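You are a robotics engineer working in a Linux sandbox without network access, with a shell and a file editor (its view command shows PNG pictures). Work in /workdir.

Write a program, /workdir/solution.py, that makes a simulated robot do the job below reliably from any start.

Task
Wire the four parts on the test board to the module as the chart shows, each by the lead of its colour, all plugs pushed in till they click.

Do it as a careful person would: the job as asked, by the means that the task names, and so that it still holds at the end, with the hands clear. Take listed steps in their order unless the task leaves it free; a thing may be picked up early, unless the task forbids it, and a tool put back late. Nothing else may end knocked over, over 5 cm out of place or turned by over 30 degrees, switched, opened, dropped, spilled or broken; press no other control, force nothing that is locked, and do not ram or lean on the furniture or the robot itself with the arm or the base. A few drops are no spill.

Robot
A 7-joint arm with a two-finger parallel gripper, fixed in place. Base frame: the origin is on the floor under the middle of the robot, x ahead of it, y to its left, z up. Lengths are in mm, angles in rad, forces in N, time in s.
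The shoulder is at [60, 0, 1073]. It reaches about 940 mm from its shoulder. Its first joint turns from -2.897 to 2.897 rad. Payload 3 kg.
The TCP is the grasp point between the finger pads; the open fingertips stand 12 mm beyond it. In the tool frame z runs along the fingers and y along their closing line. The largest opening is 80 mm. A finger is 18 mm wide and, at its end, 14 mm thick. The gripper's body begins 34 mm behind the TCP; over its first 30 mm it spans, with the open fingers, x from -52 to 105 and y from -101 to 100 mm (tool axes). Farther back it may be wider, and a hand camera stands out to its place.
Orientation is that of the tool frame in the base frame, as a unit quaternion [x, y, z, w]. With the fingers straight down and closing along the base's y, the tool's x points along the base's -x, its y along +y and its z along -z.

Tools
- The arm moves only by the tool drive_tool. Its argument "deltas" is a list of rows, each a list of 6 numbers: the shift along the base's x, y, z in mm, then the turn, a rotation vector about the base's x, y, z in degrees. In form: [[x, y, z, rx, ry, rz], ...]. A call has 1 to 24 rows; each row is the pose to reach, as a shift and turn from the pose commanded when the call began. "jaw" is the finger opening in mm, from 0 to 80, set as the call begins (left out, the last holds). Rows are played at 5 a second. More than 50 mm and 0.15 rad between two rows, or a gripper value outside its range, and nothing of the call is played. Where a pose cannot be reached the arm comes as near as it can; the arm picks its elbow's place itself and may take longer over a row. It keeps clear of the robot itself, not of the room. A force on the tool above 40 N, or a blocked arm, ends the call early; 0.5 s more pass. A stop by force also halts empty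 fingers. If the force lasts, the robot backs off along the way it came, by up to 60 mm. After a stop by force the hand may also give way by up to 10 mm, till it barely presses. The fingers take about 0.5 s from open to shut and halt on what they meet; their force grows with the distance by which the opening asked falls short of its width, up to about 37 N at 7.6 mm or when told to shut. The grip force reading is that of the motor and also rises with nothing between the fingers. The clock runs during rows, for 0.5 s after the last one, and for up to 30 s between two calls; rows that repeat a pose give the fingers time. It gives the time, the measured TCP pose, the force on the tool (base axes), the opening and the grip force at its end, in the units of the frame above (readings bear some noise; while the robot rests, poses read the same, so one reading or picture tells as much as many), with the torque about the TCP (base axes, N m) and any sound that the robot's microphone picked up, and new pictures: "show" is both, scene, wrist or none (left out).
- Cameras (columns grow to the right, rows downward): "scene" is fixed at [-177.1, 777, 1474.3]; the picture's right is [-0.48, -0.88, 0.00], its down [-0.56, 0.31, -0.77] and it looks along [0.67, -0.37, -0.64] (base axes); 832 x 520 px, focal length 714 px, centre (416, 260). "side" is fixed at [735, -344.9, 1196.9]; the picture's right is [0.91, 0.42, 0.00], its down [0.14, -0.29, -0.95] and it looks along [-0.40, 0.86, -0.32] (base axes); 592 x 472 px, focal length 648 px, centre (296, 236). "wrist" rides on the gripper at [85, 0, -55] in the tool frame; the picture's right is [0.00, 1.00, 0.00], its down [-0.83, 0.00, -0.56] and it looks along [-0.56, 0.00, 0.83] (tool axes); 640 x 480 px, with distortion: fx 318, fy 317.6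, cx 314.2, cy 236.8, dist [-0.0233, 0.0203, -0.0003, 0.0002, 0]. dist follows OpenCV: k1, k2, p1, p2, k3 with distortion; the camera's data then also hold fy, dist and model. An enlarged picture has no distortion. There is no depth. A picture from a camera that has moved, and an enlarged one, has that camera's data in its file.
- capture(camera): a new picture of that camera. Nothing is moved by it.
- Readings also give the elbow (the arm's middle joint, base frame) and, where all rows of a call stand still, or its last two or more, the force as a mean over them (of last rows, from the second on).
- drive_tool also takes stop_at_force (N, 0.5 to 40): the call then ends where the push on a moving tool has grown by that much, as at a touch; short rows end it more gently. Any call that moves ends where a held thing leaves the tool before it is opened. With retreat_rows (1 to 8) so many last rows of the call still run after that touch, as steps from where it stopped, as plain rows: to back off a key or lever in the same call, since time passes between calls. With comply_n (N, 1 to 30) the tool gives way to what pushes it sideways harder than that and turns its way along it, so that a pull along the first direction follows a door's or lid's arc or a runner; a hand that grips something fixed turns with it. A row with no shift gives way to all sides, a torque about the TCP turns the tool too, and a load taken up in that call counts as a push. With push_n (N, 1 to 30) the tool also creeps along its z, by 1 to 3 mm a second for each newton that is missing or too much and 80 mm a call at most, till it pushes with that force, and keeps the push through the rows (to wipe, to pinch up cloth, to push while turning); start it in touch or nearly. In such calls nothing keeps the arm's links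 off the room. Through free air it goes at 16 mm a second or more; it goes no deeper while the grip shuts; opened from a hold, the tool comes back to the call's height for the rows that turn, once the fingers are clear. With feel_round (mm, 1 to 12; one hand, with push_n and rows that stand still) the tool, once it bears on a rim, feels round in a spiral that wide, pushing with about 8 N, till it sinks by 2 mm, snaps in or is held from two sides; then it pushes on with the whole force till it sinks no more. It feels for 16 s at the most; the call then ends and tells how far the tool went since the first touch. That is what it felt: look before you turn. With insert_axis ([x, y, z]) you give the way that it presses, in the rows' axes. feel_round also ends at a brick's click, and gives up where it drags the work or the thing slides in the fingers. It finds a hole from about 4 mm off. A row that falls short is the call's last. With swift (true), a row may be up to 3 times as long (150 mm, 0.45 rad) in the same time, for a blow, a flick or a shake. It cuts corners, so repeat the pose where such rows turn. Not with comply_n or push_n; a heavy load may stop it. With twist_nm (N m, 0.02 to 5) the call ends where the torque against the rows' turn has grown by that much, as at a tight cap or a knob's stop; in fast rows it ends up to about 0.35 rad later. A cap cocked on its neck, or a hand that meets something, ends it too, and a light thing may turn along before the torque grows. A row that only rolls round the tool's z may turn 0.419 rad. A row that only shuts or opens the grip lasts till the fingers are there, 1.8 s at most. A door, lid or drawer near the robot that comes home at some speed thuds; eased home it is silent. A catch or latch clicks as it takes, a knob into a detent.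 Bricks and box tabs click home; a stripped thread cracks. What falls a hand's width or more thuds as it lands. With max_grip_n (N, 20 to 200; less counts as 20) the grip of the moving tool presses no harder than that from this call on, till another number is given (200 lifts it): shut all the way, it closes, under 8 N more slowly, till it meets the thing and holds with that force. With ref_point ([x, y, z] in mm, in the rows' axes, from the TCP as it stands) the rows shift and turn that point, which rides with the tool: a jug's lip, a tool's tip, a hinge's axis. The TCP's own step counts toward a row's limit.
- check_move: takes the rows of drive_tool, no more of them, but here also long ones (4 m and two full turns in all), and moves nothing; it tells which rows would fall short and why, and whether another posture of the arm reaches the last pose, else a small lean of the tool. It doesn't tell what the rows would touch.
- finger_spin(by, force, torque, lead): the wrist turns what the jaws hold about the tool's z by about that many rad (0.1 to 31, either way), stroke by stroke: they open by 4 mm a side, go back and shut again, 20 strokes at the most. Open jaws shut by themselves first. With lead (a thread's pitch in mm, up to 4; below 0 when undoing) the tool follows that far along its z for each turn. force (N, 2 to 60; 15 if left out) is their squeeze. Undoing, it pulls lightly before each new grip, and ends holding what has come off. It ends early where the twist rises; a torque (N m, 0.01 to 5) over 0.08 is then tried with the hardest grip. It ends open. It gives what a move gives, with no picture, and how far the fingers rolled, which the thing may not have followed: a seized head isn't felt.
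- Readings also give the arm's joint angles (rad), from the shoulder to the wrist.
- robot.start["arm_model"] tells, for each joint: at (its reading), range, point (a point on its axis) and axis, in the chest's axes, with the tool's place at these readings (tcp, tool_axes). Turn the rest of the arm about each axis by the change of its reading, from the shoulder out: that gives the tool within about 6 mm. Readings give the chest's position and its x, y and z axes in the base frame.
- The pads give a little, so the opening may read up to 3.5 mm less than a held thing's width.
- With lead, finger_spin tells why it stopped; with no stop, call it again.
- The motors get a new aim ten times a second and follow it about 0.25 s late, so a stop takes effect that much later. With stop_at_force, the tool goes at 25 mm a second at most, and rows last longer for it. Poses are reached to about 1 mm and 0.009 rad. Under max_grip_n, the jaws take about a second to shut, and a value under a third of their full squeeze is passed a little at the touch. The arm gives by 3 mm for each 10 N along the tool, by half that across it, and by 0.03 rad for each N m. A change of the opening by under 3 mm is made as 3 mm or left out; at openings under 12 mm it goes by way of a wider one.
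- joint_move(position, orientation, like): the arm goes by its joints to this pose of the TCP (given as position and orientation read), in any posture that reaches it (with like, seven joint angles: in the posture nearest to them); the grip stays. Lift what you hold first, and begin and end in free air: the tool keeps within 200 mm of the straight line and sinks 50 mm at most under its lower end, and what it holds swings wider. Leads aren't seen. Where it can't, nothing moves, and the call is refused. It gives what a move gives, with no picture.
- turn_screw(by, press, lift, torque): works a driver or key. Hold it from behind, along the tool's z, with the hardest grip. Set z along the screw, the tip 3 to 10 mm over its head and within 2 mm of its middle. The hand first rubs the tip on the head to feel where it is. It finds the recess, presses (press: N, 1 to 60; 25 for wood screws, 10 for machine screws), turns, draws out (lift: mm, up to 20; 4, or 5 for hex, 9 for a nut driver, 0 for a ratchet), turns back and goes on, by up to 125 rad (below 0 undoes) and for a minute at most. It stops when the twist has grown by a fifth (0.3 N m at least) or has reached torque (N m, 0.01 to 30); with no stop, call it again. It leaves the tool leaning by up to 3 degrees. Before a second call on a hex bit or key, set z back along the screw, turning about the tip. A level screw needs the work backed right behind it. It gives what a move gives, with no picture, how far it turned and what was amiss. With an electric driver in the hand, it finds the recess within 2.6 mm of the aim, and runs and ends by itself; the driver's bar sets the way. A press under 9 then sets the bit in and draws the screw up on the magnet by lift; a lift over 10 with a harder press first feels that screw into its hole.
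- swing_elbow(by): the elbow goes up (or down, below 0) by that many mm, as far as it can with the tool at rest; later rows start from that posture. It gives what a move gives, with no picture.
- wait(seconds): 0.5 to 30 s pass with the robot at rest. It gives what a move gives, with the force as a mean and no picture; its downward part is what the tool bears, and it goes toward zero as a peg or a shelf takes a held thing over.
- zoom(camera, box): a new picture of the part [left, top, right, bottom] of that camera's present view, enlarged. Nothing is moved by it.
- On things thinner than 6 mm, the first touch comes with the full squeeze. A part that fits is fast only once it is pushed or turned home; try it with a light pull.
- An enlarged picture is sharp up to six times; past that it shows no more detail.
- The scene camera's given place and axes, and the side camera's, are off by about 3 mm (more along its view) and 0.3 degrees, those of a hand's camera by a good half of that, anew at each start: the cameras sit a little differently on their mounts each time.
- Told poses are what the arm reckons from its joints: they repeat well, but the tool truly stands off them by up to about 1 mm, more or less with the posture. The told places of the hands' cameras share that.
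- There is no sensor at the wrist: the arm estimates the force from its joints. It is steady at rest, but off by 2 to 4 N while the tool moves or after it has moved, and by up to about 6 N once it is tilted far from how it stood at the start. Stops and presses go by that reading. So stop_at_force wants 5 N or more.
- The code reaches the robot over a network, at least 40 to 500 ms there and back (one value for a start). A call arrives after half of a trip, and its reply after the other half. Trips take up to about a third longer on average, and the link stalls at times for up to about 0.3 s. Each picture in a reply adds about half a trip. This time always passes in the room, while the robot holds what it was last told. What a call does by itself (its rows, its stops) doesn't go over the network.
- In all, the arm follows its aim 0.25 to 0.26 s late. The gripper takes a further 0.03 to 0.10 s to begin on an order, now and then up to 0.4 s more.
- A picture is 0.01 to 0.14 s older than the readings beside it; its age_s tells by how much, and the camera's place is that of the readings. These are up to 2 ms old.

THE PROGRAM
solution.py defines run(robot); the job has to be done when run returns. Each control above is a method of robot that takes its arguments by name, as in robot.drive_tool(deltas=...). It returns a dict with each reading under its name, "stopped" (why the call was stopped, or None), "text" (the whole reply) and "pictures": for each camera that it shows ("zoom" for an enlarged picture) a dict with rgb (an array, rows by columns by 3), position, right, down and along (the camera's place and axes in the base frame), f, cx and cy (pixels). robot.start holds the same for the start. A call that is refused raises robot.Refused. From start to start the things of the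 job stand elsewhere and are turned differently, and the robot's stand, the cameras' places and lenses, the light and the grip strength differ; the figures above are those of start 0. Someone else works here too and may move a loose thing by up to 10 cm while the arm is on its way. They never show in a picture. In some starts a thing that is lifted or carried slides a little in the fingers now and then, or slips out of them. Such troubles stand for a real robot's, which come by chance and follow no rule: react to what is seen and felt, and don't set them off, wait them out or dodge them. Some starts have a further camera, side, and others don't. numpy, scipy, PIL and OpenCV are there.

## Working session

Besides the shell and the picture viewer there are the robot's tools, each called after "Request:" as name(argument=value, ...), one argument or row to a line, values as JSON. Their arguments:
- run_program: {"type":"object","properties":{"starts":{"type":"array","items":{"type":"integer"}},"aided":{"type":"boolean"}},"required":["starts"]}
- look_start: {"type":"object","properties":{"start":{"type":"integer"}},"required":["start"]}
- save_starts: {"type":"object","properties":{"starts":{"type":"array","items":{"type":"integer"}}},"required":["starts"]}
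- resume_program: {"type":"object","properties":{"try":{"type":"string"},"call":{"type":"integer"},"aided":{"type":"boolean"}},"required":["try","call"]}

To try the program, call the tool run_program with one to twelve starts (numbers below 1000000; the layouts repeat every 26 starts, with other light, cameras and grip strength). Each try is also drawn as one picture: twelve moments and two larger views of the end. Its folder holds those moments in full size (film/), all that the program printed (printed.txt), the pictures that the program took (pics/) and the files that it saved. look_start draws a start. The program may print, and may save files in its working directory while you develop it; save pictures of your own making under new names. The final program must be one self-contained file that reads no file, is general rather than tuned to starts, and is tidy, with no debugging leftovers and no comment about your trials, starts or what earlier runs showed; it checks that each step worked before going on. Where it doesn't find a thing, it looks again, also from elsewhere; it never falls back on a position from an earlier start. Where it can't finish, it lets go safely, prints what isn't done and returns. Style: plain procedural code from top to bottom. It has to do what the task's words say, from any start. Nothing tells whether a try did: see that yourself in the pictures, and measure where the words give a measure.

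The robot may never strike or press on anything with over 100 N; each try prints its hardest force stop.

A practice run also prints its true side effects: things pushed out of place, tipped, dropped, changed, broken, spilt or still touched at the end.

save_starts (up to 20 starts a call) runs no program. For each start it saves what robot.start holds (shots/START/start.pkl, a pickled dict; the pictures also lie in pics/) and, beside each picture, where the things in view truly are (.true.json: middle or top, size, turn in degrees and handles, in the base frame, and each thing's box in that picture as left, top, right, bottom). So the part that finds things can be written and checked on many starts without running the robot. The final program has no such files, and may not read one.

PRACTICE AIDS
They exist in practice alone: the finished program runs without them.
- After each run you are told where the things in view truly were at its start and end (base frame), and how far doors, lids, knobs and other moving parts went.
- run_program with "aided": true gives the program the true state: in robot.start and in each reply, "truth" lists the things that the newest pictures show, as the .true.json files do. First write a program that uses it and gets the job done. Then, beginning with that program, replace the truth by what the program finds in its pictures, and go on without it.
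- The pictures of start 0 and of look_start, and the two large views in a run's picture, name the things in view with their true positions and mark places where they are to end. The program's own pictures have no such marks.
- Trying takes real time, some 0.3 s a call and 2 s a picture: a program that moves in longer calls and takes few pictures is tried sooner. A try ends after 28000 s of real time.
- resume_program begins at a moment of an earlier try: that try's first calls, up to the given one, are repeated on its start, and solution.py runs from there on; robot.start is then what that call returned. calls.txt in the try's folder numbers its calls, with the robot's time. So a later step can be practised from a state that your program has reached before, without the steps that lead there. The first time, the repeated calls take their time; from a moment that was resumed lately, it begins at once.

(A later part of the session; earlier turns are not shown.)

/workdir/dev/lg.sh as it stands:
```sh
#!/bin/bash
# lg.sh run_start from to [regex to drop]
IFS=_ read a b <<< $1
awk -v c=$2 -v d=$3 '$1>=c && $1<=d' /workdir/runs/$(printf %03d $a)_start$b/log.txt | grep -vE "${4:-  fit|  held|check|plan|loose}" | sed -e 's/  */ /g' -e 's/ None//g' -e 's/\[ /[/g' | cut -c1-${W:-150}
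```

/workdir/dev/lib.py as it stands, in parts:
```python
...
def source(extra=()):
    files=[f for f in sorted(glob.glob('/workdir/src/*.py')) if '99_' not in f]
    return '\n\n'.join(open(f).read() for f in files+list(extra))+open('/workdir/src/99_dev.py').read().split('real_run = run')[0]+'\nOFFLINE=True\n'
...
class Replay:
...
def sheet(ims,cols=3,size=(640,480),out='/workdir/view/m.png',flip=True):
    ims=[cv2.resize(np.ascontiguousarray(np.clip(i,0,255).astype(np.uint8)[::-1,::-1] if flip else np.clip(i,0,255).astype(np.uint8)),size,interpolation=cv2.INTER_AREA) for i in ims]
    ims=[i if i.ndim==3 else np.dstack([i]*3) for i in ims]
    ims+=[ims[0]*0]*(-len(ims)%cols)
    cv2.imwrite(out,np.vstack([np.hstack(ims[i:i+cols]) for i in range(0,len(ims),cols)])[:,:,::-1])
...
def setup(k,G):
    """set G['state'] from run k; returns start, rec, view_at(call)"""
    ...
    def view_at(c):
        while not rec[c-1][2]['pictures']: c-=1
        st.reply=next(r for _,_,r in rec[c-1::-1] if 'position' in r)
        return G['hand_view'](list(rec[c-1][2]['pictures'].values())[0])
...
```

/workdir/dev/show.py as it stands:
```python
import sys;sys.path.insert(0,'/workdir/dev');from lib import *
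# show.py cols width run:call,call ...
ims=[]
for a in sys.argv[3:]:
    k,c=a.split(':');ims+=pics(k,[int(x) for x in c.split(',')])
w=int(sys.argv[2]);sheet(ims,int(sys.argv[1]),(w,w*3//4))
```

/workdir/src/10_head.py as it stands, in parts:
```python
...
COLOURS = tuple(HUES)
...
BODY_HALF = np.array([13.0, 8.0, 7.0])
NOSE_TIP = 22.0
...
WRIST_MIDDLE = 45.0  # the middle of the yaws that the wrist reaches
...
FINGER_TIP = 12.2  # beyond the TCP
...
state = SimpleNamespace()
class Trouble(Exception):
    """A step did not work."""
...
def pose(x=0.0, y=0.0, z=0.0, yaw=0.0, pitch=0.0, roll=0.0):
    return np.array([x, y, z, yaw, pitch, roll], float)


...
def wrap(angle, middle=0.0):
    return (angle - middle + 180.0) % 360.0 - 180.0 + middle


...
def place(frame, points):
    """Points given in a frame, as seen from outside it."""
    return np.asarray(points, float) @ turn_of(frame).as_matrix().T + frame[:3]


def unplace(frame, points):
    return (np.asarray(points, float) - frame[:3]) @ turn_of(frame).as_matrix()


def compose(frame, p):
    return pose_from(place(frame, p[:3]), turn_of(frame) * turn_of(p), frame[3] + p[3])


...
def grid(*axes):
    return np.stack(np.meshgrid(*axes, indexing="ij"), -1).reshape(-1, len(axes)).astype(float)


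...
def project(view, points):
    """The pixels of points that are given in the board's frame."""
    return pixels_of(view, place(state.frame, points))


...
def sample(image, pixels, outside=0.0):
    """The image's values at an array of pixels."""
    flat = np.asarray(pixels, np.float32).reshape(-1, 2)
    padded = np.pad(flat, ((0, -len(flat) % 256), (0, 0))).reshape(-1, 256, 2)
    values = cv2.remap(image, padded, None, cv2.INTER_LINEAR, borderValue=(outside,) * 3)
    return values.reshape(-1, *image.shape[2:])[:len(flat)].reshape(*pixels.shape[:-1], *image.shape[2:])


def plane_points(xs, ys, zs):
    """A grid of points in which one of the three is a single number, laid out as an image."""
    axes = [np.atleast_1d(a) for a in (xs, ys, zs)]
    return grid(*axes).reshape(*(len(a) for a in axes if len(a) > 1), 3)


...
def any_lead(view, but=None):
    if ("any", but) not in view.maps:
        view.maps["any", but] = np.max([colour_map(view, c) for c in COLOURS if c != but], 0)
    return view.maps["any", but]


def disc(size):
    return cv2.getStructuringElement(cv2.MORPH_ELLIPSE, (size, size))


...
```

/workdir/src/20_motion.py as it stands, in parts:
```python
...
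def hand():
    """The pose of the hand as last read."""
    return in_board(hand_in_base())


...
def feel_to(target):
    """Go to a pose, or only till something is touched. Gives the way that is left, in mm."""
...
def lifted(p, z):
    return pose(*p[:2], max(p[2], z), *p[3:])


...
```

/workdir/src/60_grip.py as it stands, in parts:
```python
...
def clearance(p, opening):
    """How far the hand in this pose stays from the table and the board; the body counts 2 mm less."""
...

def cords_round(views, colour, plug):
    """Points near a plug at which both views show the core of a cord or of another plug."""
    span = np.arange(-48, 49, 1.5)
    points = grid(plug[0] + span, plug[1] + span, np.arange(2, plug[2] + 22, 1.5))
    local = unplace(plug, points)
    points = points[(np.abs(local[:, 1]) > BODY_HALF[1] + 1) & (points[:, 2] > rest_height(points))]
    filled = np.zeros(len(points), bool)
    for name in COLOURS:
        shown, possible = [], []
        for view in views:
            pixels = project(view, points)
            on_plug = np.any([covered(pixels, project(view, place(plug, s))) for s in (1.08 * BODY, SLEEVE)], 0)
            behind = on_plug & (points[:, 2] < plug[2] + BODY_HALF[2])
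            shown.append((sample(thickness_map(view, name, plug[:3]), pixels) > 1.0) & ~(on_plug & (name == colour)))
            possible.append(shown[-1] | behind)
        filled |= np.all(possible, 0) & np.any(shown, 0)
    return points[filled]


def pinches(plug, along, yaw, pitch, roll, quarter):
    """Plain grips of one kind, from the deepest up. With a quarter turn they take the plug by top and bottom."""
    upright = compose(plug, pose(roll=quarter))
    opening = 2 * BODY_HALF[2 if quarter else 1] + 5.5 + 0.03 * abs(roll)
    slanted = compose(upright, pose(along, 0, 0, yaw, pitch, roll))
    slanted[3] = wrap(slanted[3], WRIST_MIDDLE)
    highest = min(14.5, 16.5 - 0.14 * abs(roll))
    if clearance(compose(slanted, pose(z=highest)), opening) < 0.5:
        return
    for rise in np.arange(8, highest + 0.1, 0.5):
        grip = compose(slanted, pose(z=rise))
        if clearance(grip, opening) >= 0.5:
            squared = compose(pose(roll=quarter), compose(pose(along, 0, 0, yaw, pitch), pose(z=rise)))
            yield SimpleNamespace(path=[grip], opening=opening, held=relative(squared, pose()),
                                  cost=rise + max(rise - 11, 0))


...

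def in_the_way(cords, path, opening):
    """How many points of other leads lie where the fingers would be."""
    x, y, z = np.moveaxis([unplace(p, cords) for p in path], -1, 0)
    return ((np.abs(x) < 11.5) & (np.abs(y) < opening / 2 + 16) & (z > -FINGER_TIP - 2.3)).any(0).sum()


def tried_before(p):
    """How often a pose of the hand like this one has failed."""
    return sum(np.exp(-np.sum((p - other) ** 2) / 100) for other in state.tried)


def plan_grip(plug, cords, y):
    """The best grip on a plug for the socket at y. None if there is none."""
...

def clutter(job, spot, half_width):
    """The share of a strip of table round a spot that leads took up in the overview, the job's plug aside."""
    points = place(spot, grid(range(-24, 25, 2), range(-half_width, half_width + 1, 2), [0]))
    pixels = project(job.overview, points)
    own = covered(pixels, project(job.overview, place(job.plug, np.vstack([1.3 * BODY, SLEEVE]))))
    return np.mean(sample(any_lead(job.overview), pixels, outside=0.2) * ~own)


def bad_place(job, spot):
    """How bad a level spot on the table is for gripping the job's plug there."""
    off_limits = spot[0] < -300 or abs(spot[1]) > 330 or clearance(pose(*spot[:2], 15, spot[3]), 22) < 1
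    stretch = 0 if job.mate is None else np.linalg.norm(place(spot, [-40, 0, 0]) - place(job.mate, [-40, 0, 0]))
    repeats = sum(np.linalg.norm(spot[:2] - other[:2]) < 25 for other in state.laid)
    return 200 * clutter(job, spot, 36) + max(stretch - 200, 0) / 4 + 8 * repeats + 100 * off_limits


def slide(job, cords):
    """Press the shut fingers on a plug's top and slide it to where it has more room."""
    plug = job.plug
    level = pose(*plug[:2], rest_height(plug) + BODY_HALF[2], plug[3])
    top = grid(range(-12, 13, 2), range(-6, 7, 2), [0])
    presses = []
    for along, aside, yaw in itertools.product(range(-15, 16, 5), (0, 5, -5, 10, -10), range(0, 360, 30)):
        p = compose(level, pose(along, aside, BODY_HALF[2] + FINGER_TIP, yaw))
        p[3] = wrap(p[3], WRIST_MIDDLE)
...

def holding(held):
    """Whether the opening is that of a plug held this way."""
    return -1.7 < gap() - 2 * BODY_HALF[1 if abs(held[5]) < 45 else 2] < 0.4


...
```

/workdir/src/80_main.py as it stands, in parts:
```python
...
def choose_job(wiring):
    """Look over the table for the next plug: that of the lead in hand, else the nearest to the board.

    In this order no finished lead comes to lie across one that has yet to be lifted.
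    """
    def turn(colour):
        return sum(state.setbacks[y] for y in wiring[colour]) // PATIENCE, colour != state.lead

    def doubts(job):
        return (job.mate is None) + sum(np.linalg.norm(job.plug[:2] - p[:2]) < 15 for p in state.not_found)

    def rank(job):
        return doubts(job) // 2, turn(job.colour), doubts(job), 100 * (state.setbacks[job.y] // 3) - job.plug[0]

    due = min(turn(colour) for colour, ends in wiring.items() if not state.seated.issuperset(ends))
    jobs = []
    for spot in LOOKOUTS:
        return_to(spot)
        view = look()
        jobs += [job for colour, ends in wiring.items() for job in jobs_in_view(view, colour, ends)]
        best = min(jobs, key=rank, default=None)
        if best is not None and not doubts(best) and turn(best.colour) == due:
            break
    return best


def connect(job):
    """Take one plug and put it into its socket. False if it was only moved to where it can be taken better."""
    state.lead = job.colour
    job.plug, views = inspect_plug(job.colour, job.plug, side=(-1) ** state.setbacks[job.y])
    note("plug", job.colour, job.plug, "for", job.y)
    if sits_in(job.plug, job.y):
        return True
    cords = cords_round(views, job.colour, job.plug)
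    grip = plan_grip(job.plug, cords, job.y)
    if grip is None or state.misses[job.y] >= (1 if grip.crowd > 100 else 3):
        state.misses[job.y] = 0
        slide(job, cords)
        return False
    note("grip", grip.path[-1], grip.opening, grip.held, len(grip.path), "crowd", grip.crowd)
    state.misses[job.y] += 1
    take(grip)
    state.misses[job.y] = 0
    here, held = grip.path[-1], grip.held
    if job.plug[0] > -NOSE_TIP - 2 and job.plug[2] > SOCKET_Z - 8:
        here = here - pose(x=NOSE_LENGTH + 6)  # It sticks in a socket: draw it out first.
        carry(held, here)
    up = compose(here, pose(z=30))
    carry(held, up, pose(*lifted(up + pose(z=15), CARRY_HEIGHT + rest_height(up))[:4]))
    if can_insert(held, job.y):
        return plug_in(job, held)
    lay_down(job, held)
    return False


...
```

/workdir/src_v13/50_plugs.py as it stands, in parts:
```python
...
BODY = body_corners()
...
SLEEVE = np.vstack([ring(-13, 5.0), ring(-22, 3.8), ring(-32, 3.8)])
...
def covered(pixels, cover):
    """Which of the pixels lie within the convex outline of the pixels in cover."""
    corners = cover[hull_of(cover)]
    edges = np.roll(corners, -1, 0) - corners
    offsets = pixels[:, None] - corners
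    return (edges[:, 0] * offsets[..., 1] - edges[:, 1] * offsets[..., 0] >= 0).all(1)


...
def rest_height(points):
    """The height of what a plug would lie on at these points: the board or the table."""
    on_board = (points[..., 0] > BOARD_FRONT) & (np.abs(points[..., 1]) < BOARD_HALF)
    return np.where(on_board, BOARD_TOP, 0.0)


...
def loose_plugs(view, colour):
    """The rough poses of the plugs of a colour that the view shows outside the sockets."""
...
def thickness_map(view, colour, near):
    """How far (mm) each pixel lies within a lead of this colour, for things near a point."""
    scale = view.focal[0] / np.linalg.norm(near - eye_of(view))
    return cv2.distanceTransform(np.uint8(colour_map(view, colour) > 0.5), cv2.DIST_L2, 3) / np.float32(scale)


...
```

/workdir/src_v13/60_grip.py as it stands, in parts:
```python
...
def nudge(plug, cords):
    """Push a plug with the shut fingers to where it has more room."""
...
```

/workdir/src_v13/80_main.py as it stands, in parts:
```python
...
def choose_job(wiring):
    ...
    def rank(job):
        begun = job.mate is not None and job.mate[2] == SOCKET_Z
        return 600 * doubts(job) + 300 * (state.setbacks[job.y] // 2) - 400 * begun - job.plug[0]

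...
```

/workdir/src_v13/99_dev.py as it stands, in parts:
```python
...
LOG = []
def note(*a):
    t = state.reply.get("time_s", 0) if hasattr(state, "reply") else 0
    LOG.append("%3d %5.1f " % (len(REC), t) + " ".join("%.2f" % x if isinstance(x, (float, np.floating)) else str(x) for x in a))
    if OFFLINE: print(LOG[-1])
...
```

```bash
cd /workdir && python3 dev/summ.py 29; dev/lg.sh 29_8 0 45 "  fit|  held|check|loose|play"
```

```text
8: | 6 g ROLL T[10:the fingers did not get down to the p] | 17 g slide [-112.3  -42.7   26.2   19.5    0.     0. ] [  7.7  | 28 g ROLL T[35:the fingers did not get down to the p] | 42 g ROLL
 0 140.4 sockets [586.1 515.9 740.2 45. 0. 0. ]
 0 140.4 camera shift [0.3 0.4 1.3]
 6 149.5 plug green [-117.5 -43.9 7. 109.8 0.8 -0.1] for -255.00
 7 149.5 plan 39.57 [-116. -47.9 14.9 109.8 -9.2 -0.1] [3. 0. -8.5 0. 10. 0. ] 1 767
 7 149.5 plan 38.98 [-115. -50.7 14.9 109.8 -9.2 -0.1] [5.9 0. -9. 0. 10. 0. ] 1 568
 7 149.5 plan 37.55 [-114. -53.6 15. 109.8 -9.2 -0.1] [8.9 0. -9.6 0. 10. 0. ] 1 365
 7 149.5 plan 35.25 [-113. -56.4 15. 109.8 -9.2 -0.1] [11.8 0. -10.1 0. 10. 0. ] 1 202
 7 149.5 grip [-113. -56.4 15. 109.8 -9.2 -0.1] 21.50 [11.8 0. -10.1 0. 10. 0. ] 1 crowd 202
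 10 161.7 TROUBLE the fingers did not get down to the plug
 17 175.2 plug green [-117. -44.3 7.4 109.5 0.2 -1.2] for -255.00
 18 175.2 plan 45.73 [-115.7 -48.5 15.3 109.7 -9.8 -1.3] [3. 0. -8.5 0. 10. 0. ] 1 1115
 18 175.2 plan 45.59 [-113.3 -55.4 14.9 110. -19.8 -1.3] [8.5 0. -11.1 0. 20. 0. ] 1 554
 18 175.2 plan 44.74 [-112.3 -58.3 14.9 110. -19.8 -1.3] [11.3 0. -12.1 0. 20. 0. ] 1 398
 18 175.2 EV slide [-112.3 -42.7 26.2 19.5 0. 0. ] [7.7 -18.5] 22.03
 28 203.1 plug green [-115.7 -45.9 7.2 109.2 1.5 -0.1] for -255.00
 29 203.1 plan 43.13 [-114.4 -49.8 15.2 109.2 -8.5 -0.1] [3. 0. -8.5 0. 10. 0. ] 1 596
 29 203.1 plan 42.71 [-112.8 -52.4 15.2 109.2 -8.5 4.9] [5.9 0. -9. 0. 10. 0. ] 1 370
 29 203.1 plan 42.54 [-112.4 -55.5 15.3 109.2 -8.5 -0.1] [8.9 0. -9.6 0. 10. 0. ] 1 226
 29 203.1 plan 42.48 [-113.1 -55.8 15.8 109.2 -8.5 -5.1] [8.9 0. -10.1 0. 10. 0. ] 1 232
 29 203.1 plan 39.97 [-111.4 -58.3 15.4 109.2 -8.5 -0.1] [11.8 0. -10.1 0. 10. 0. ] 1 127
 29 203.1 plan 39.50 [-112.1 -58.6 15.4 109.2 -8.5 -5.1] [11.8 0. -10.1 0. 10. 0. ] 1 130
 29 203.1 grip [-112.1 -58.6 15.4 109.2 -8.5 -5.1] 21.65 [11.8 0. -10.1 0. 10. 0. ] 1 crowd 130
 35 220.1 TROUBLE the fingers did not get down to the plug
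 42 233.1 plug green [-115.4 -45.7 6.8 109.5 0. 0. ] for -21.00
 43 233.1 plan 45.39 [-114. -49.9 14.7 109.5 -10. 0. ] [3. 0. -8.5 0. 10. 0. ] 1 546
 43 233.1 plan 43.60 [-113.2 -49.8 15.7 109.5 -10. 5. ] [3. 0. -9.5 0. 10. 0. ] 1 453
 43 233.1 plan 42.98 [-113.5 -51.3 14.8 109.5 -20. 0. ] [2.8 0. -9.5 0. 20. 0. ] 1 465
 43 233.1 plan 42.28 [-112.4 -54.1 14.8 109.5 -20. 0. ] [5.6 0. -10.6 0. 20. 0. ] 1 293
 44 233.1 plan 42.03 [-111.4 -57. 14.8 109.5 0. 0. ] [12. 0. -8. 0. 0. 0.] 1 135
 44 233.1 plan 41.48 [-111.1 -60.7 16.7 109.5 -20. -5. ] [11.3 0. -14.6 0. 20. 0. ] 1 105
 44 233.1 grip [-111.1 -60.7 16.7 109.5 -20. -5. ] 21.65 [11.3 0. -14.6 0. 20. 0. ] 1 crowd 105
```

```bash
cd /workdir && sed -i 's/elif x.startswith(.grip .) and int(x.split()\[-1\])>1: ev.append(.ROLL.)/elif x.startswith("grip "): ev+=["ROLL"]*(int(x.split(" crowd")[0].split()[-1])>1)+["c"+x.split()[-1]]*(" crowd" in x and int(x.split()[-1])>30)/; s/x\[3:60\] if .nudge. not in x else .NUDGE./"SLIDE" if "slide" in x else x[3:60]/' dev/summ.py; python3 dev/summ.py 29; dev/lg.sh 29_8 8 24; python3 dev/show.py 4 380 29_8:4,6,15,17,26,28,40,42
```

```text
8: | 6 g c202 T[10:the fingers did not get down to the p] | 17 g SLIDE | 28 g c130 T[35:the fingers did not get down to the p] | 42 g c105
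 8 157.9 play 3 {'jaw': 21.5} -> [-111.2 -60.5 42.2 109.8 -9. -0.1] F [1.1 1.1 3.9] gap 21.60 
 9 160.3 play 8 {'stop_at_force': 9} -> [-111.9 -59.1 18.9 109.7 -8.8 -0. ] F [0.6 -2.3 11.1] gap 22.00 
 10 161.7 play 3 {} -> [-111.4 -62.4 54.4 109.8 -9. -0.1] F [2.3 2.3 0.9] gap 21.60 
 10 161.7 TROUBLE the fingers did not get down to the plug
 11 163.4 play 4 {} -> [-111.3 -61.9 104.8 109.7 -9.1 -0.1] F [1.7 2. -0.2] gap 21.60 
 12 167.6 play 17 {'jaw': 80.0} -> [-119.4 0.4 300. 0. 19.9 0. ] F [2.4 1.7 1.3] gap 80.00 
 14 173.0 play 17 {'jaw': 60.0} -> [-85.6 25.1 107.1 112.5 0.2 -0. ] F [1.1 0.7 1.4] gap 60.00 
 16 175.2 play 4 {'jaw': 60.0} -> [-114.8 -50.2 66.8 112.4 0.2 -0.2] F [1.7 -0.6 1.1] gap 60.00 
 17 175.2 plug green [-117. -44.3 7.4 109.5 0.2 -1.2] for -255.00
 18 175.2 EV slide [-112.3 -42.7 26.2 19.5 0. 0. ] [7.7 -18.5] 22.03
 19 186.7 play 14 {'jaw': 0.0} -> [-112.3 -42.3 51.4 19.6 -0.2 0.1] F [-0.3 0.7 2.3] gap 0.00 
 20 189.3 play 9 {'stop_at_force': 9} -> [-111.9 -42.4 26.2 19.7 -0.1 0.1] F [0.4 0.8 9.3] gap 0.00 
 21 191.4 play 6 {} -> [-104.9 -58.5 26.7 19.8 -0.1 0.5] F [-3.5 7.3 8.8] gap 0.00 
 22 192.8 play 3 {} -> [-105.2 -58.7 66.7 19.7 0. 0.4] F [1.9 1.5 0.6] gap 0.00 
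 23 195.3 play 8 {'jaw': 80.0} -> [-119.9 0.2 299.9 -0. 20. 0.4] F [0.4 1.8 1.7] gap 79.60 
```

View /workdir/view/m.png

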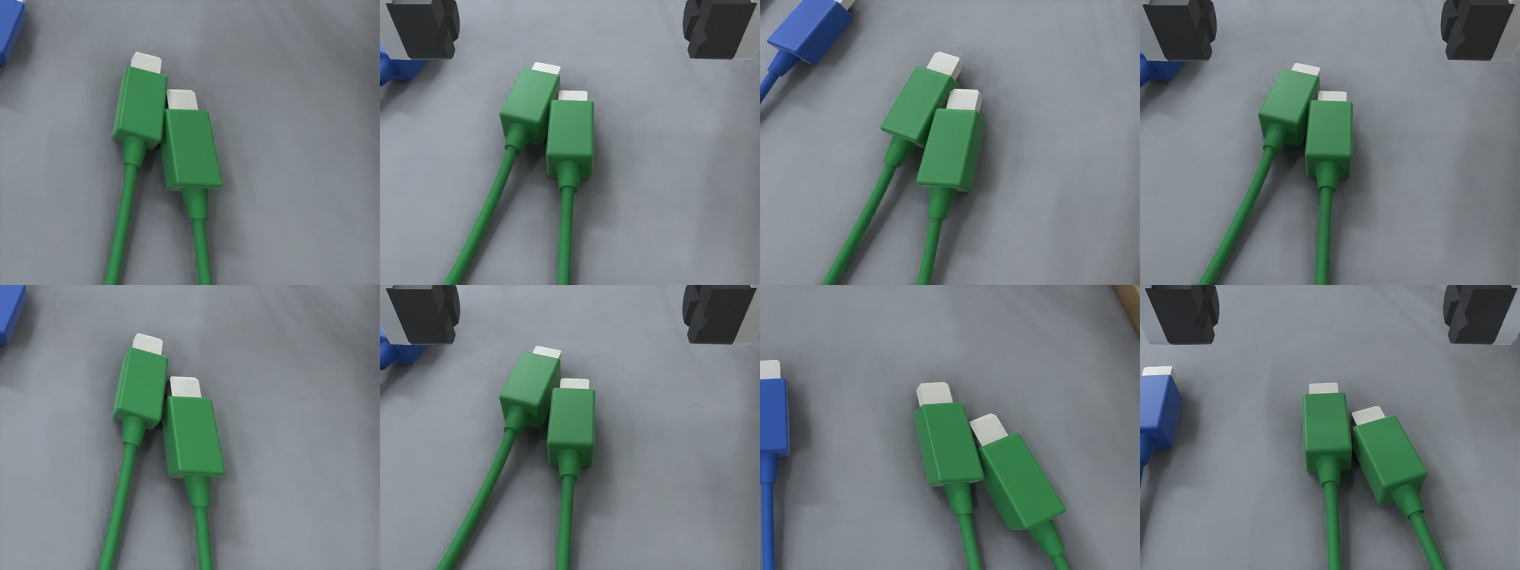

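```bash
cd /workdir && python3 - <<'EOF'
def sub(f,a,b,n=1):
    s=open(f).read();assert s.count(a)>=1,(f,a);open(f,'w').write(s.replace(a,b,n))
def cut(f,a,b,new):
    s=open(f).read();i=s.index(a);j=s.index(b,i) if b else len(s);open(f,'w').write(s[:i]+new+s[j:])
M,G,I,N='src/20_motion.py','src/60_grip.py','src/70_insert.py','src/80_main.py'
cut(G,'def slide(','def holding(','''def nudge(job, cords):
    """Push a plug with the shut fingers to where it has more room."""
    plug = job.plug
    level = pose(*plug[:2], rest_height(plug) + BODY_HALF[2], plug[3])
    shape = place(plug, grid(np.linspace(-BODY_HALF[0], NOSE_TIP, 8), [-6, 0, 6], [0]))
    own_cord = place(plug, grid(range(-70, -14), [-4, 0, 4], [0]))
    options = []
    for heading, way in itertools.product(range(0, 360, 30), (25, 45)):
        lane = level + pose(z=FINGER_TIP + 1.5 - BODY_HALF[2], yaw=heading)
        shift = (compose(lane, pose(way)) - lane) * [1, 1, 0, 0, 0, 0]
        goal = bad_place(job, level + shift) + 30 * sum(clutter(job, level + part * shift, 8) for part in (0.5, 1))
        x, y, _ = unplace(lane, shape).T
        for aside, yaw, pitch in itertools.product((0, 8, -8, 14, -14), range(0, 360, 90), (0, -18)):
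            deep, wide = (14, 9) if yaw % 180 else (9, 14)
            if np.abs(y - aside).min() > wide - 4:
                continue
            start = compose(lane, pose(x[np.abs(y - aside) < wide + 3].min() - deep - 6, aside, -pitch / 8, yaw, pitch))
            start[3] = wrap(start[3], WRIST_MIDDLE)
            end = start + shift * (way + 5) / way
            if abs(start[3] - WRIST_MIDDLE) < 150 and min(clearance(start, 0), clearance(end, 0)) > 1:
                cost = goal + in_the_way(np.vstack([cords, own_cord]), [start], 0) + 30 * tried_before(start)
                cost += in_the_way(cords, np.linspace(start, end, 4), 0) / 30 + (abs(aside) + abs(pitch)) / 4
                options.append((cost, start, end, level + shift))
    for cost, start, end, spot in sorted(options, key=lambda option: option[0])[:12]:
        if reachable(start + pose(z=40), start, end):
            note("EV nudge", cost, start, end)
            state.tried.append(start)
            state.laid.append(spot)
            move(lifted(start, hand()[2]), start + pose(z=25), jaw=0.0)
            if feel_to(start) < 5:
                feel_to(end + hand() - start)
            move(hand() + pose(z=40))
            return
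    raise Trouble(f"there is no way to get at the {job.colour} plug")


''')
sub(N,'slide(job, cords)','nudge(job, cords)')
sub(N,'(state.setbacks[job.y] // 3)','(state.setbacks[job.y] // 2)')
sub(N,'cords_round(views, job.colour, job.plug)','cords_round(job, views)')
cut(G,'def cords_round(','def pinches(','''def cords_round(job, views):
    """Points near the job's plug at which both close views show the core of a cord or of another plug."""
    plug = job.plug
    span = np.arange(-54, 55, 1.5)
    points = grid(plug[0] + span, plug[1] + span, np.arange(2, plug[2] + 22, 1.5))
    x, y, _ = unplace(plug, points).T
    points = points[((np.abs(y) > BODY_HALF[1] + 1) | (x > NOSE_TIP + 2)) & (points[:, 2] > rest_height(points))]
    filled = np.zeros(len(points), bool)
    for name in COLOURS:
        shown, possible = [], []
        for view in views:
            pixels = project(view, points)
            on_plug = np.any([covered(pixels, project(view, place(plug, s))) for s in (1.08 * BODY, SLEEVE)], 0)
            behind = on_plug & (points[:, 2] < plug[2] + BODY_HALF[2])
            shown.append((sample(thickness_map(view, name, plug[:3]), pixels) > 1.0) & ~(on_plug & (name == job.colour)))
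            possible.append(shown[-1] | behind)
        filled |= np.all(possible, 0) & np.any(shown, 0)
    from_above = sample(cv2.dilate(any_lead(job.overview), disc(5)), project(job.overview, points), outside=1.0)
    return points[filled & (from_above > 0.5)]


''')
EOF
sed -i 's/"SLIDE" if "slide" in x/"NUDGE" if "nudge" in x/' dev/summ.py
cat > dev/t14.py <<'EOF'
# offline: cords + plan + nudge for run:overview_call:view1:view2:colour
import sys;sys.path.insert(0,'/workdir/dev');from lib import *
import time
exec(source(),globals())
OFFLINE=False
reachable=lambda *a:True
class Stop(Exception):pass
def move(*a,**k): raise Stop
ims=[]
for a in sys.argv[1:]:
    k,c0,c1,c2=a.split(':');start,rec,L,view_at=setup(k,globals());state.laid=[]
    l=next(l for l in L.splitlines() if l.split()[0]==c2 and ' plug ' in l and ' for ' in l)
    job=SimpleNamespace(colour=l.split()[3],plug=np.array(re.search(r'\[(.*?)\]',l).group(1).split(),float),y=float(l.split()[-1]),mate=None,overview=view_at(int(c0)))
    views=[view_at(int(c1)),view_at(int(c2))]
    t=time.time();cords=cords_round(job,views);t1=time.time();g=plan_grip(job.plug,cords,job.y);t2=time.time()
    print(a,job.plug,len(cords),'grip',g and (g.path[-1],g.held,g.crowd))
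    try: nudge(job,cords)
    except (Stop,Trouble) as e: print('   ',LOG[-1],e,'times %.1f %.1f %.1f'%(t1-t,t2-t1,time.time()-t2))
    s=4;im=np.ascontiguousarray(sample(job.overview.image,project(job.overview,plane_points(job.plug[0]+np.arange(70,-70,-1/s),job.plug[1]+np.arange(70,-70,-1/s),7))).clip(0,255).astype(np.uint8))
    px=lambda P:np.int32((70-(P[...,1::-1]-job.plug[1::-1]))*s)
    for p in cords[np.argsort(cords[:,2])]: cv2.circle(im,tuple(px(p).tolist()),1,(int(min(255,p[2]*14)),)*3,-1)
    def fing(p,o,col):
        for sd in(1,-1): cv2.polylines(im,[px(place(p,[(x,sd*(o/2+y),-12) for x,y in((-9,0),(9,0),(9,14),(-9,14))]))],True,col,1)
    if g: fing(g.path[-1],g.opening,(255,0,255))
    if 'nudge' in LOG[-1]:
        st,en=[np.array(x.split(),float) for x in re.findall(r'\[(.*?)\]',LOG[-1])];fing(st,0,(0,255,255));fing(en,0,(255,128,0))
    ims.append(im)
sheet(ims,3,(500,500),flip=False)
EOF
python3 dev/t14.py 21_8:28:30:32 21_8:81:83:85 21_8:92:94:96 21_2:97:99:101 21_8:188:190:192 21_8:103:106:108
```

```text
21_8:28:30:32 [-85.6 -39.    7.1  91.3   0.2  -0.8] 2733 grip (array([-88.3, -53.3,  20.1,  91.4,  -9.8, -12.8]), array([ 11.8,   0. , -15.6,   0. ,  10. ,   0. ]), np.int64(20))
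      0  55.2 EV nudge 21.77 [-72.4   1.7  15.9 -28.7 -18.    0. ] [-96.4 -42.1  15.9 -28.7 -18.    0. ]  times 0.4 1.5 0.3
21_8:81:83:85 [-117.4  -43.6    6.9  109.4    0.8    0.1] 2428 grip (array([-113. ,  -56.1,   15. ,  109.4,   -9.2,    0.1]), array([ 11.8,   0. , -10.1,   0. ,  10. ,   0. ]), np.int64(228))
      0 147.6 EV nudge 19.32 [-123.8   -1.3   13.7   19.4    0.     0. ] [-113.8  -29.6   13.7   19.4    0.     0. ]  times 0.4 5.3 0.4
21_8:92:94:96 [-136.8  -35.8    7.    95.6   -0.4   -0.9] 2415 grip (array([-136.8,  -37.2,   14.9,   95.8,  -10.4,   -0.9]), array([ 0.,  0., -8.,  0., 10.,  0.]), np.int64(1178))
      0 174.7 EV nudge 4.19 [-158.2  -63.7   13.7  155.6    0.     0. ] [-137.6  -18.2   13.7  155.6    0.     0. ]  times 0.3 6.1 0.4
21_2:97:99:101 [-185.9  176.3    7.2 -129.2    0.5    0.3] 2949 grip (array([-177.5,  186.6,   15.2, -129.3,   -9.5,    0.3]), array([ 11.8,   0. , -10.1,   0. ,  10. ,   0. ]), np.int64(236))
      0 144.7 EV nudge 7.91 [-222.4  153.9   13.7  110.8    0.     0. ] [-194.3  164.5   13.7  110.8    0.     0. ]  times 0.4 6.2 0.5
21_8:188:190:192 [-117.   -43.4    6.8  107.5    0.8   -0.1] 3118 grip (array([-113. ,  -56.1,   14.9,  107.5,   -9.2,   -0.1]), array([ 11.8,   0. , -10.1,   0. ,  10. ,   0. ]), np.int64(191))
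      0 351.8 EV nudge 55.90 [-86.3 -60.6  13.7  47.5   0.    0. ] [-108.5  -40.4   13.7   47.5    0.     0. ]  times 0.4 5.2 0.4
21_8:103:106:108 [-229.1  137.6    7.   185.8    1.     0.6] 1839 grip (array([-224.9,  138.1,   15. ,  185.7,   -9. ,    0.6]), array([ 3. ,  0. , -8.5,  0. , 10. ,  0. ]), np.int64(0))
      0 201.3 EV nudge 0.00 [-216.1  166.5   13.7  -24.2    0.     0. ] [-228.4  139.1   13.7  -24.2    0.     0. ]  times 0.4 0.0 0.4
```

View /workdir/view/m.png

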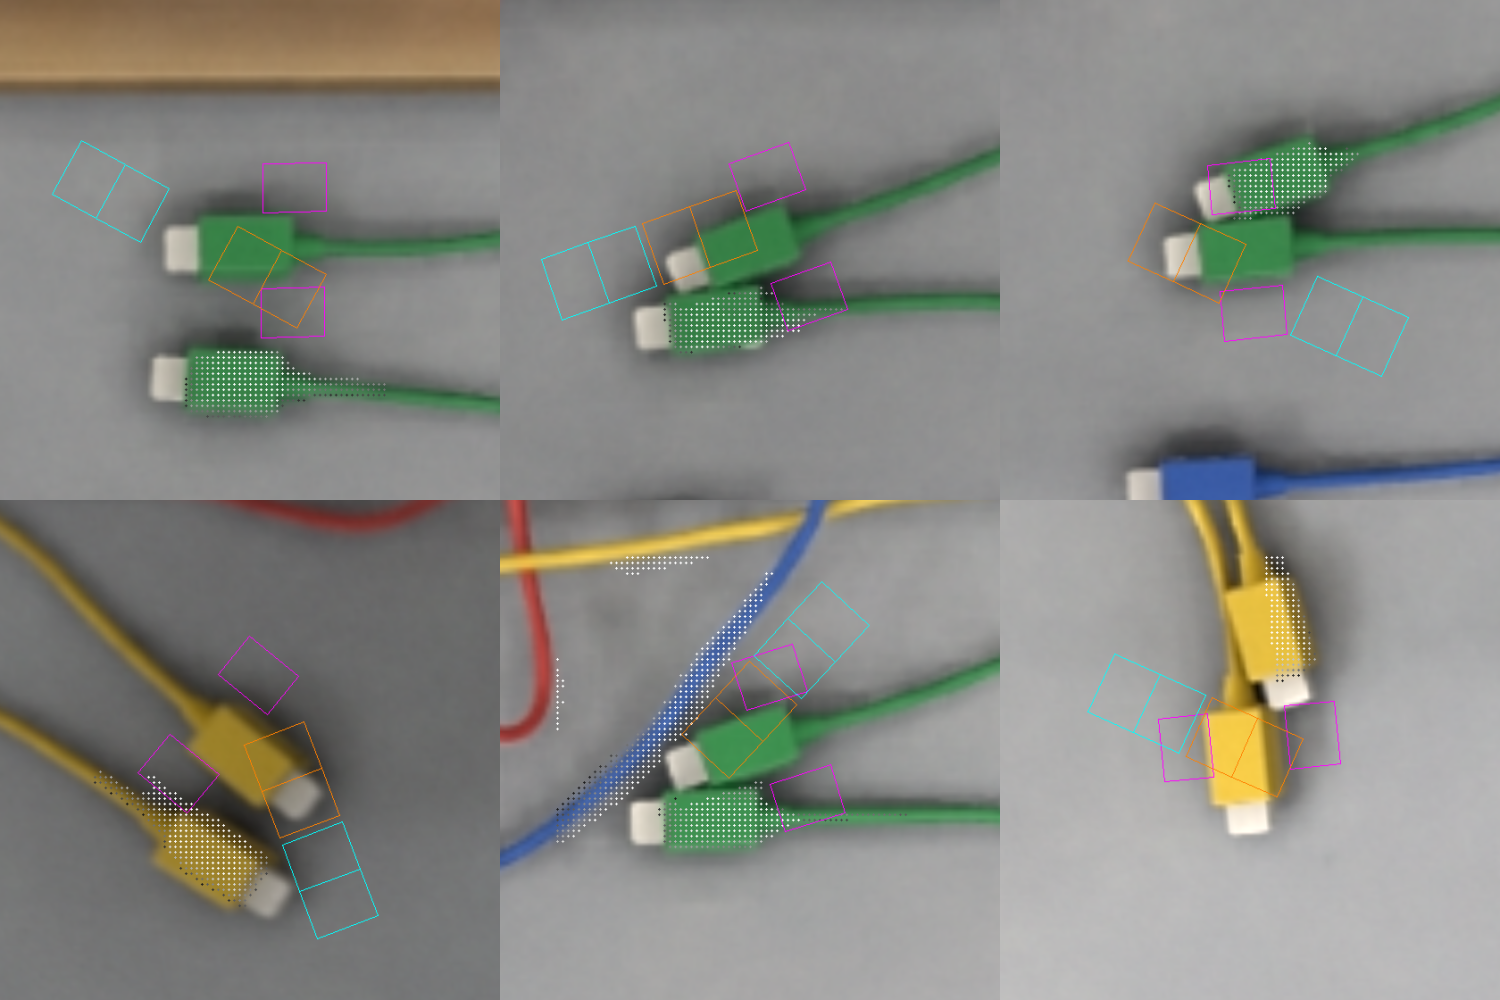

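```bash
cd /workdir && python3 - <<'EOF'
def sub(f,a,b,n=1):
    s=open(f).read();assert s.count(a)>=1,(f,a);open(f,'w').write(s.replace(a,b,n))
def cut(f,a,b,new):
    s=open(f).read();i=s.index(a);j=s.index(b,i) if b else len(s);open(f,'w').write(s[:i]+new+s[j:])
M,G,I,N='src/20_motion.py','src/60_grip.py','src/70_insert.py','src/80_main.py'
cut(G,'def in_the_way(','def tried_before','''def in_the_way(cords, path, opening):
    """How many points of other leads lie where the fingers would be; those close by count in part."""
    x, y, z = np.moveaxis([unplace(p, cords) for p in path], -1, 0)
    depth = np.min([9 - np.abs(x), opening / 2 + 14 - np.abs(y), z + FINGER_TIP], 0).max(0)
    return (np.clip(0.7 + depth / 4, 0, 1) ** 2).sum()


''')
sub(G,'''    return points[filled & (from_above > 0.5)]
''','''    nose = grid(np.arange(BODY_HALF[0], NOSE_TIP, 1.5), np.arange(-4.5, 5, 1.5), np.arange(-3, 4, 1.5))
    return np.vstack([points[filled & (from_above > 0.5)], *(place(other, nose) for other in job.neighbours)])
''')
sub(G,'''    off_limits = spot[0] < -300 or abs(spot[1]) > 330 or clearance(pose(*spot[:2], 15, spot[3]), 22) < 1
''','''    off_limits = not -300 < spot[0] < -64 or abs(spot[1]) > 330
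    cramped = clearance(pose(*spot[:2], 15, spot[3]), 22) < 1
''')
sub(G,"8 * repeats + 100 * off_limits","8 * repeats + 15 * cramped + 100 * off_limits")
sub(G,'''        goal = bad_place(job, level + shift) + 30 * sum(clutter(job, level + part * shift, 8) for part in (0.5, 1))
''','''        swept = [np.abs(unplace(level + part * shift, cords) - [4, 0, 7]) < [18, 8, 10] for part in (0.2, 0.4, 0.7, 1)]
        goal = bad_place(job, level + shift) + np.all(swept, -1).any(0).sum() / 8
''')
sub(G,'''def clutter(job, spot, half_width):
    """The share of a strip of table round a spot that leads took up in the overview, the job's plug aside."""
    points = place(spot, grid(range(-24, 25, 2), range(-half_width, half_width + 1, 2), [0]))
    pixels = project(job.overview, points)
''','''def clutter(job, spot):
    """The share of the table round a spot that leads took up in the overview, the job's plug aside."""
    pixels = project(job.overview, place(spot, grid(range(-24, 25, 2), range(-36, 37, 2), [0])))
''')
sub(G,"clutter(job, spot, 36)","clutter(job, spot)")
sub(N,'''        if best is not None and not doubts(best) and turn(best.colour) == due:
            break
    return best
''','''        if best is None:
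            continue
        best.neighbours = [job.plug for job in jobs if job.overview is best.overview and job is not best]
        if not doubts(best) and turn(best.colour) == due:
            break
    return best
''')
sub(N,"grip.crowd > 100","grip.crowd > 50")
sub(N,'"crowd", grip.crowd)','"crowd", int(grip.crowd))')
s=open('dev/t14.py').read()
s=s.replace("    views=[","    job.neighbours=[p for c in COLOURS for p in loose_plugs(job.overview,c) if np.linalg.norm(p[:2]-job.plug[:2])>9]\n    views=[")
open('dev/t14.py','w').write(s)
EOF
python3 dev/t14.py 21_8:28:30:32 21_8:81:83:85 21_8:92:94:96 21_2:97:99:101 21_8:188:190:192 21_8:103:106:108
```

```text
21_8:28:30:32 [-85.6 -39.    7.1  91.3   0.2  -0.8] 4203 grip (array([-88.3, -53.3,  20.1,  91.4,  -9.8, -12.8]), array([ 11.8,   0. , -15.6,   0. ,  10. ,   0. ]), np.float64(2.1232810026245224))
      0  55.2 EV nudge 17.58 [-107.4   -3.1   13.7   31.3    0.     0. ] [-91.9 -28.7  13.7  31.3   0.    0. ]  times 0.5 1.0 0.4
21_8:81:83:85 [-117.4  -43.6    6.9  109.4    0.8    0.1] 3898 grip (array([-113. ,  -56.1,   15. ,  109.4,   -9.2,    0.1]), array([ 11.8,   0. , -10.1,   0. ,  10. ,   0. ]), np.float64(126.86310894183038))
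      0 147.6 EV nudge 10.35 [-123.7  -77.3   13.7  -10.6    0.     0. ] [-114.5  -28.1   13.7  -10.6    0.     0. ]  times 0.4 6.1 0.5
21_8:92:94:96 [-136.8  -35.8    7.    95.6   -0.4   -0.9] 3885 grip (array([-136.5,  -40.2,   14.8,   95.8,  -10.4,   -0.9]), array([ 3. ,  0. , -8.5,  0. , 10. ,  0. ]), np.float64(1244.1025084132682))
      0 174.7 EV nudge 8.68 [-126.7    5.8   13.7  -24.4    0.     0. ] [-147.4  -39.7   13.7  -24.4    0.     0. ]  times 0.4 6.9 0.6
21_2:97:99:101 [-185.9  176.3    7.2 -129.2    0.5    0.3] 4419 grip (array([-176.3,  186. ,   16.6, -129.3,   -9.5,   -7.7]), array([ 11.8,   0. , -11.6,   0. ,  10. ,   0. ]), np.float64(43.57723837278344))
      0 144.7 EV nudge 4.32 [-180.4  210.1   13.7  170.8    0.     0. ] [-188.4  160.8   13.7  170.8    0.     0. ]  times 0.4 6.5 0.6
21_8:188:190:192 [-117.   -43.4    6.8  107.5    0.8   -0.1] 4588 grip (array([-113. ,  -56.1,   14.9,  107.5,   -9.2,   -0.1]), array([ 11.8,   0. , -10.1,   0. ,  10. ,   0. ]), np.float64(94.33265570136155))
      0 351.8 EV nudge 82.65 [-124.4  -76.8   15.9  -12.5  -18.    -0. ] [-117.9  -47.6   15.9  -12.5  -18.    -0. ]  times 0.4 5.9 0.5
21_8:103:106:108 [-229.1  137.6    7.   185.8    1.     0.6] 3309 grip (array([-227.9,  137.8,   14.9,  185.7,   -9. ,    0.6]), array([ 0.,  0., -8.,  0., 10.,  0.]), np.float64(0.10027821703870007))
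      0 201.3 EV nudge 0.00 [-216.1  166.5   13.7  -24.2    0.     0. ] [-228.4  139.1   13.7  -24.2    0.     0. ]  times 0.5 0.1 0.6
```

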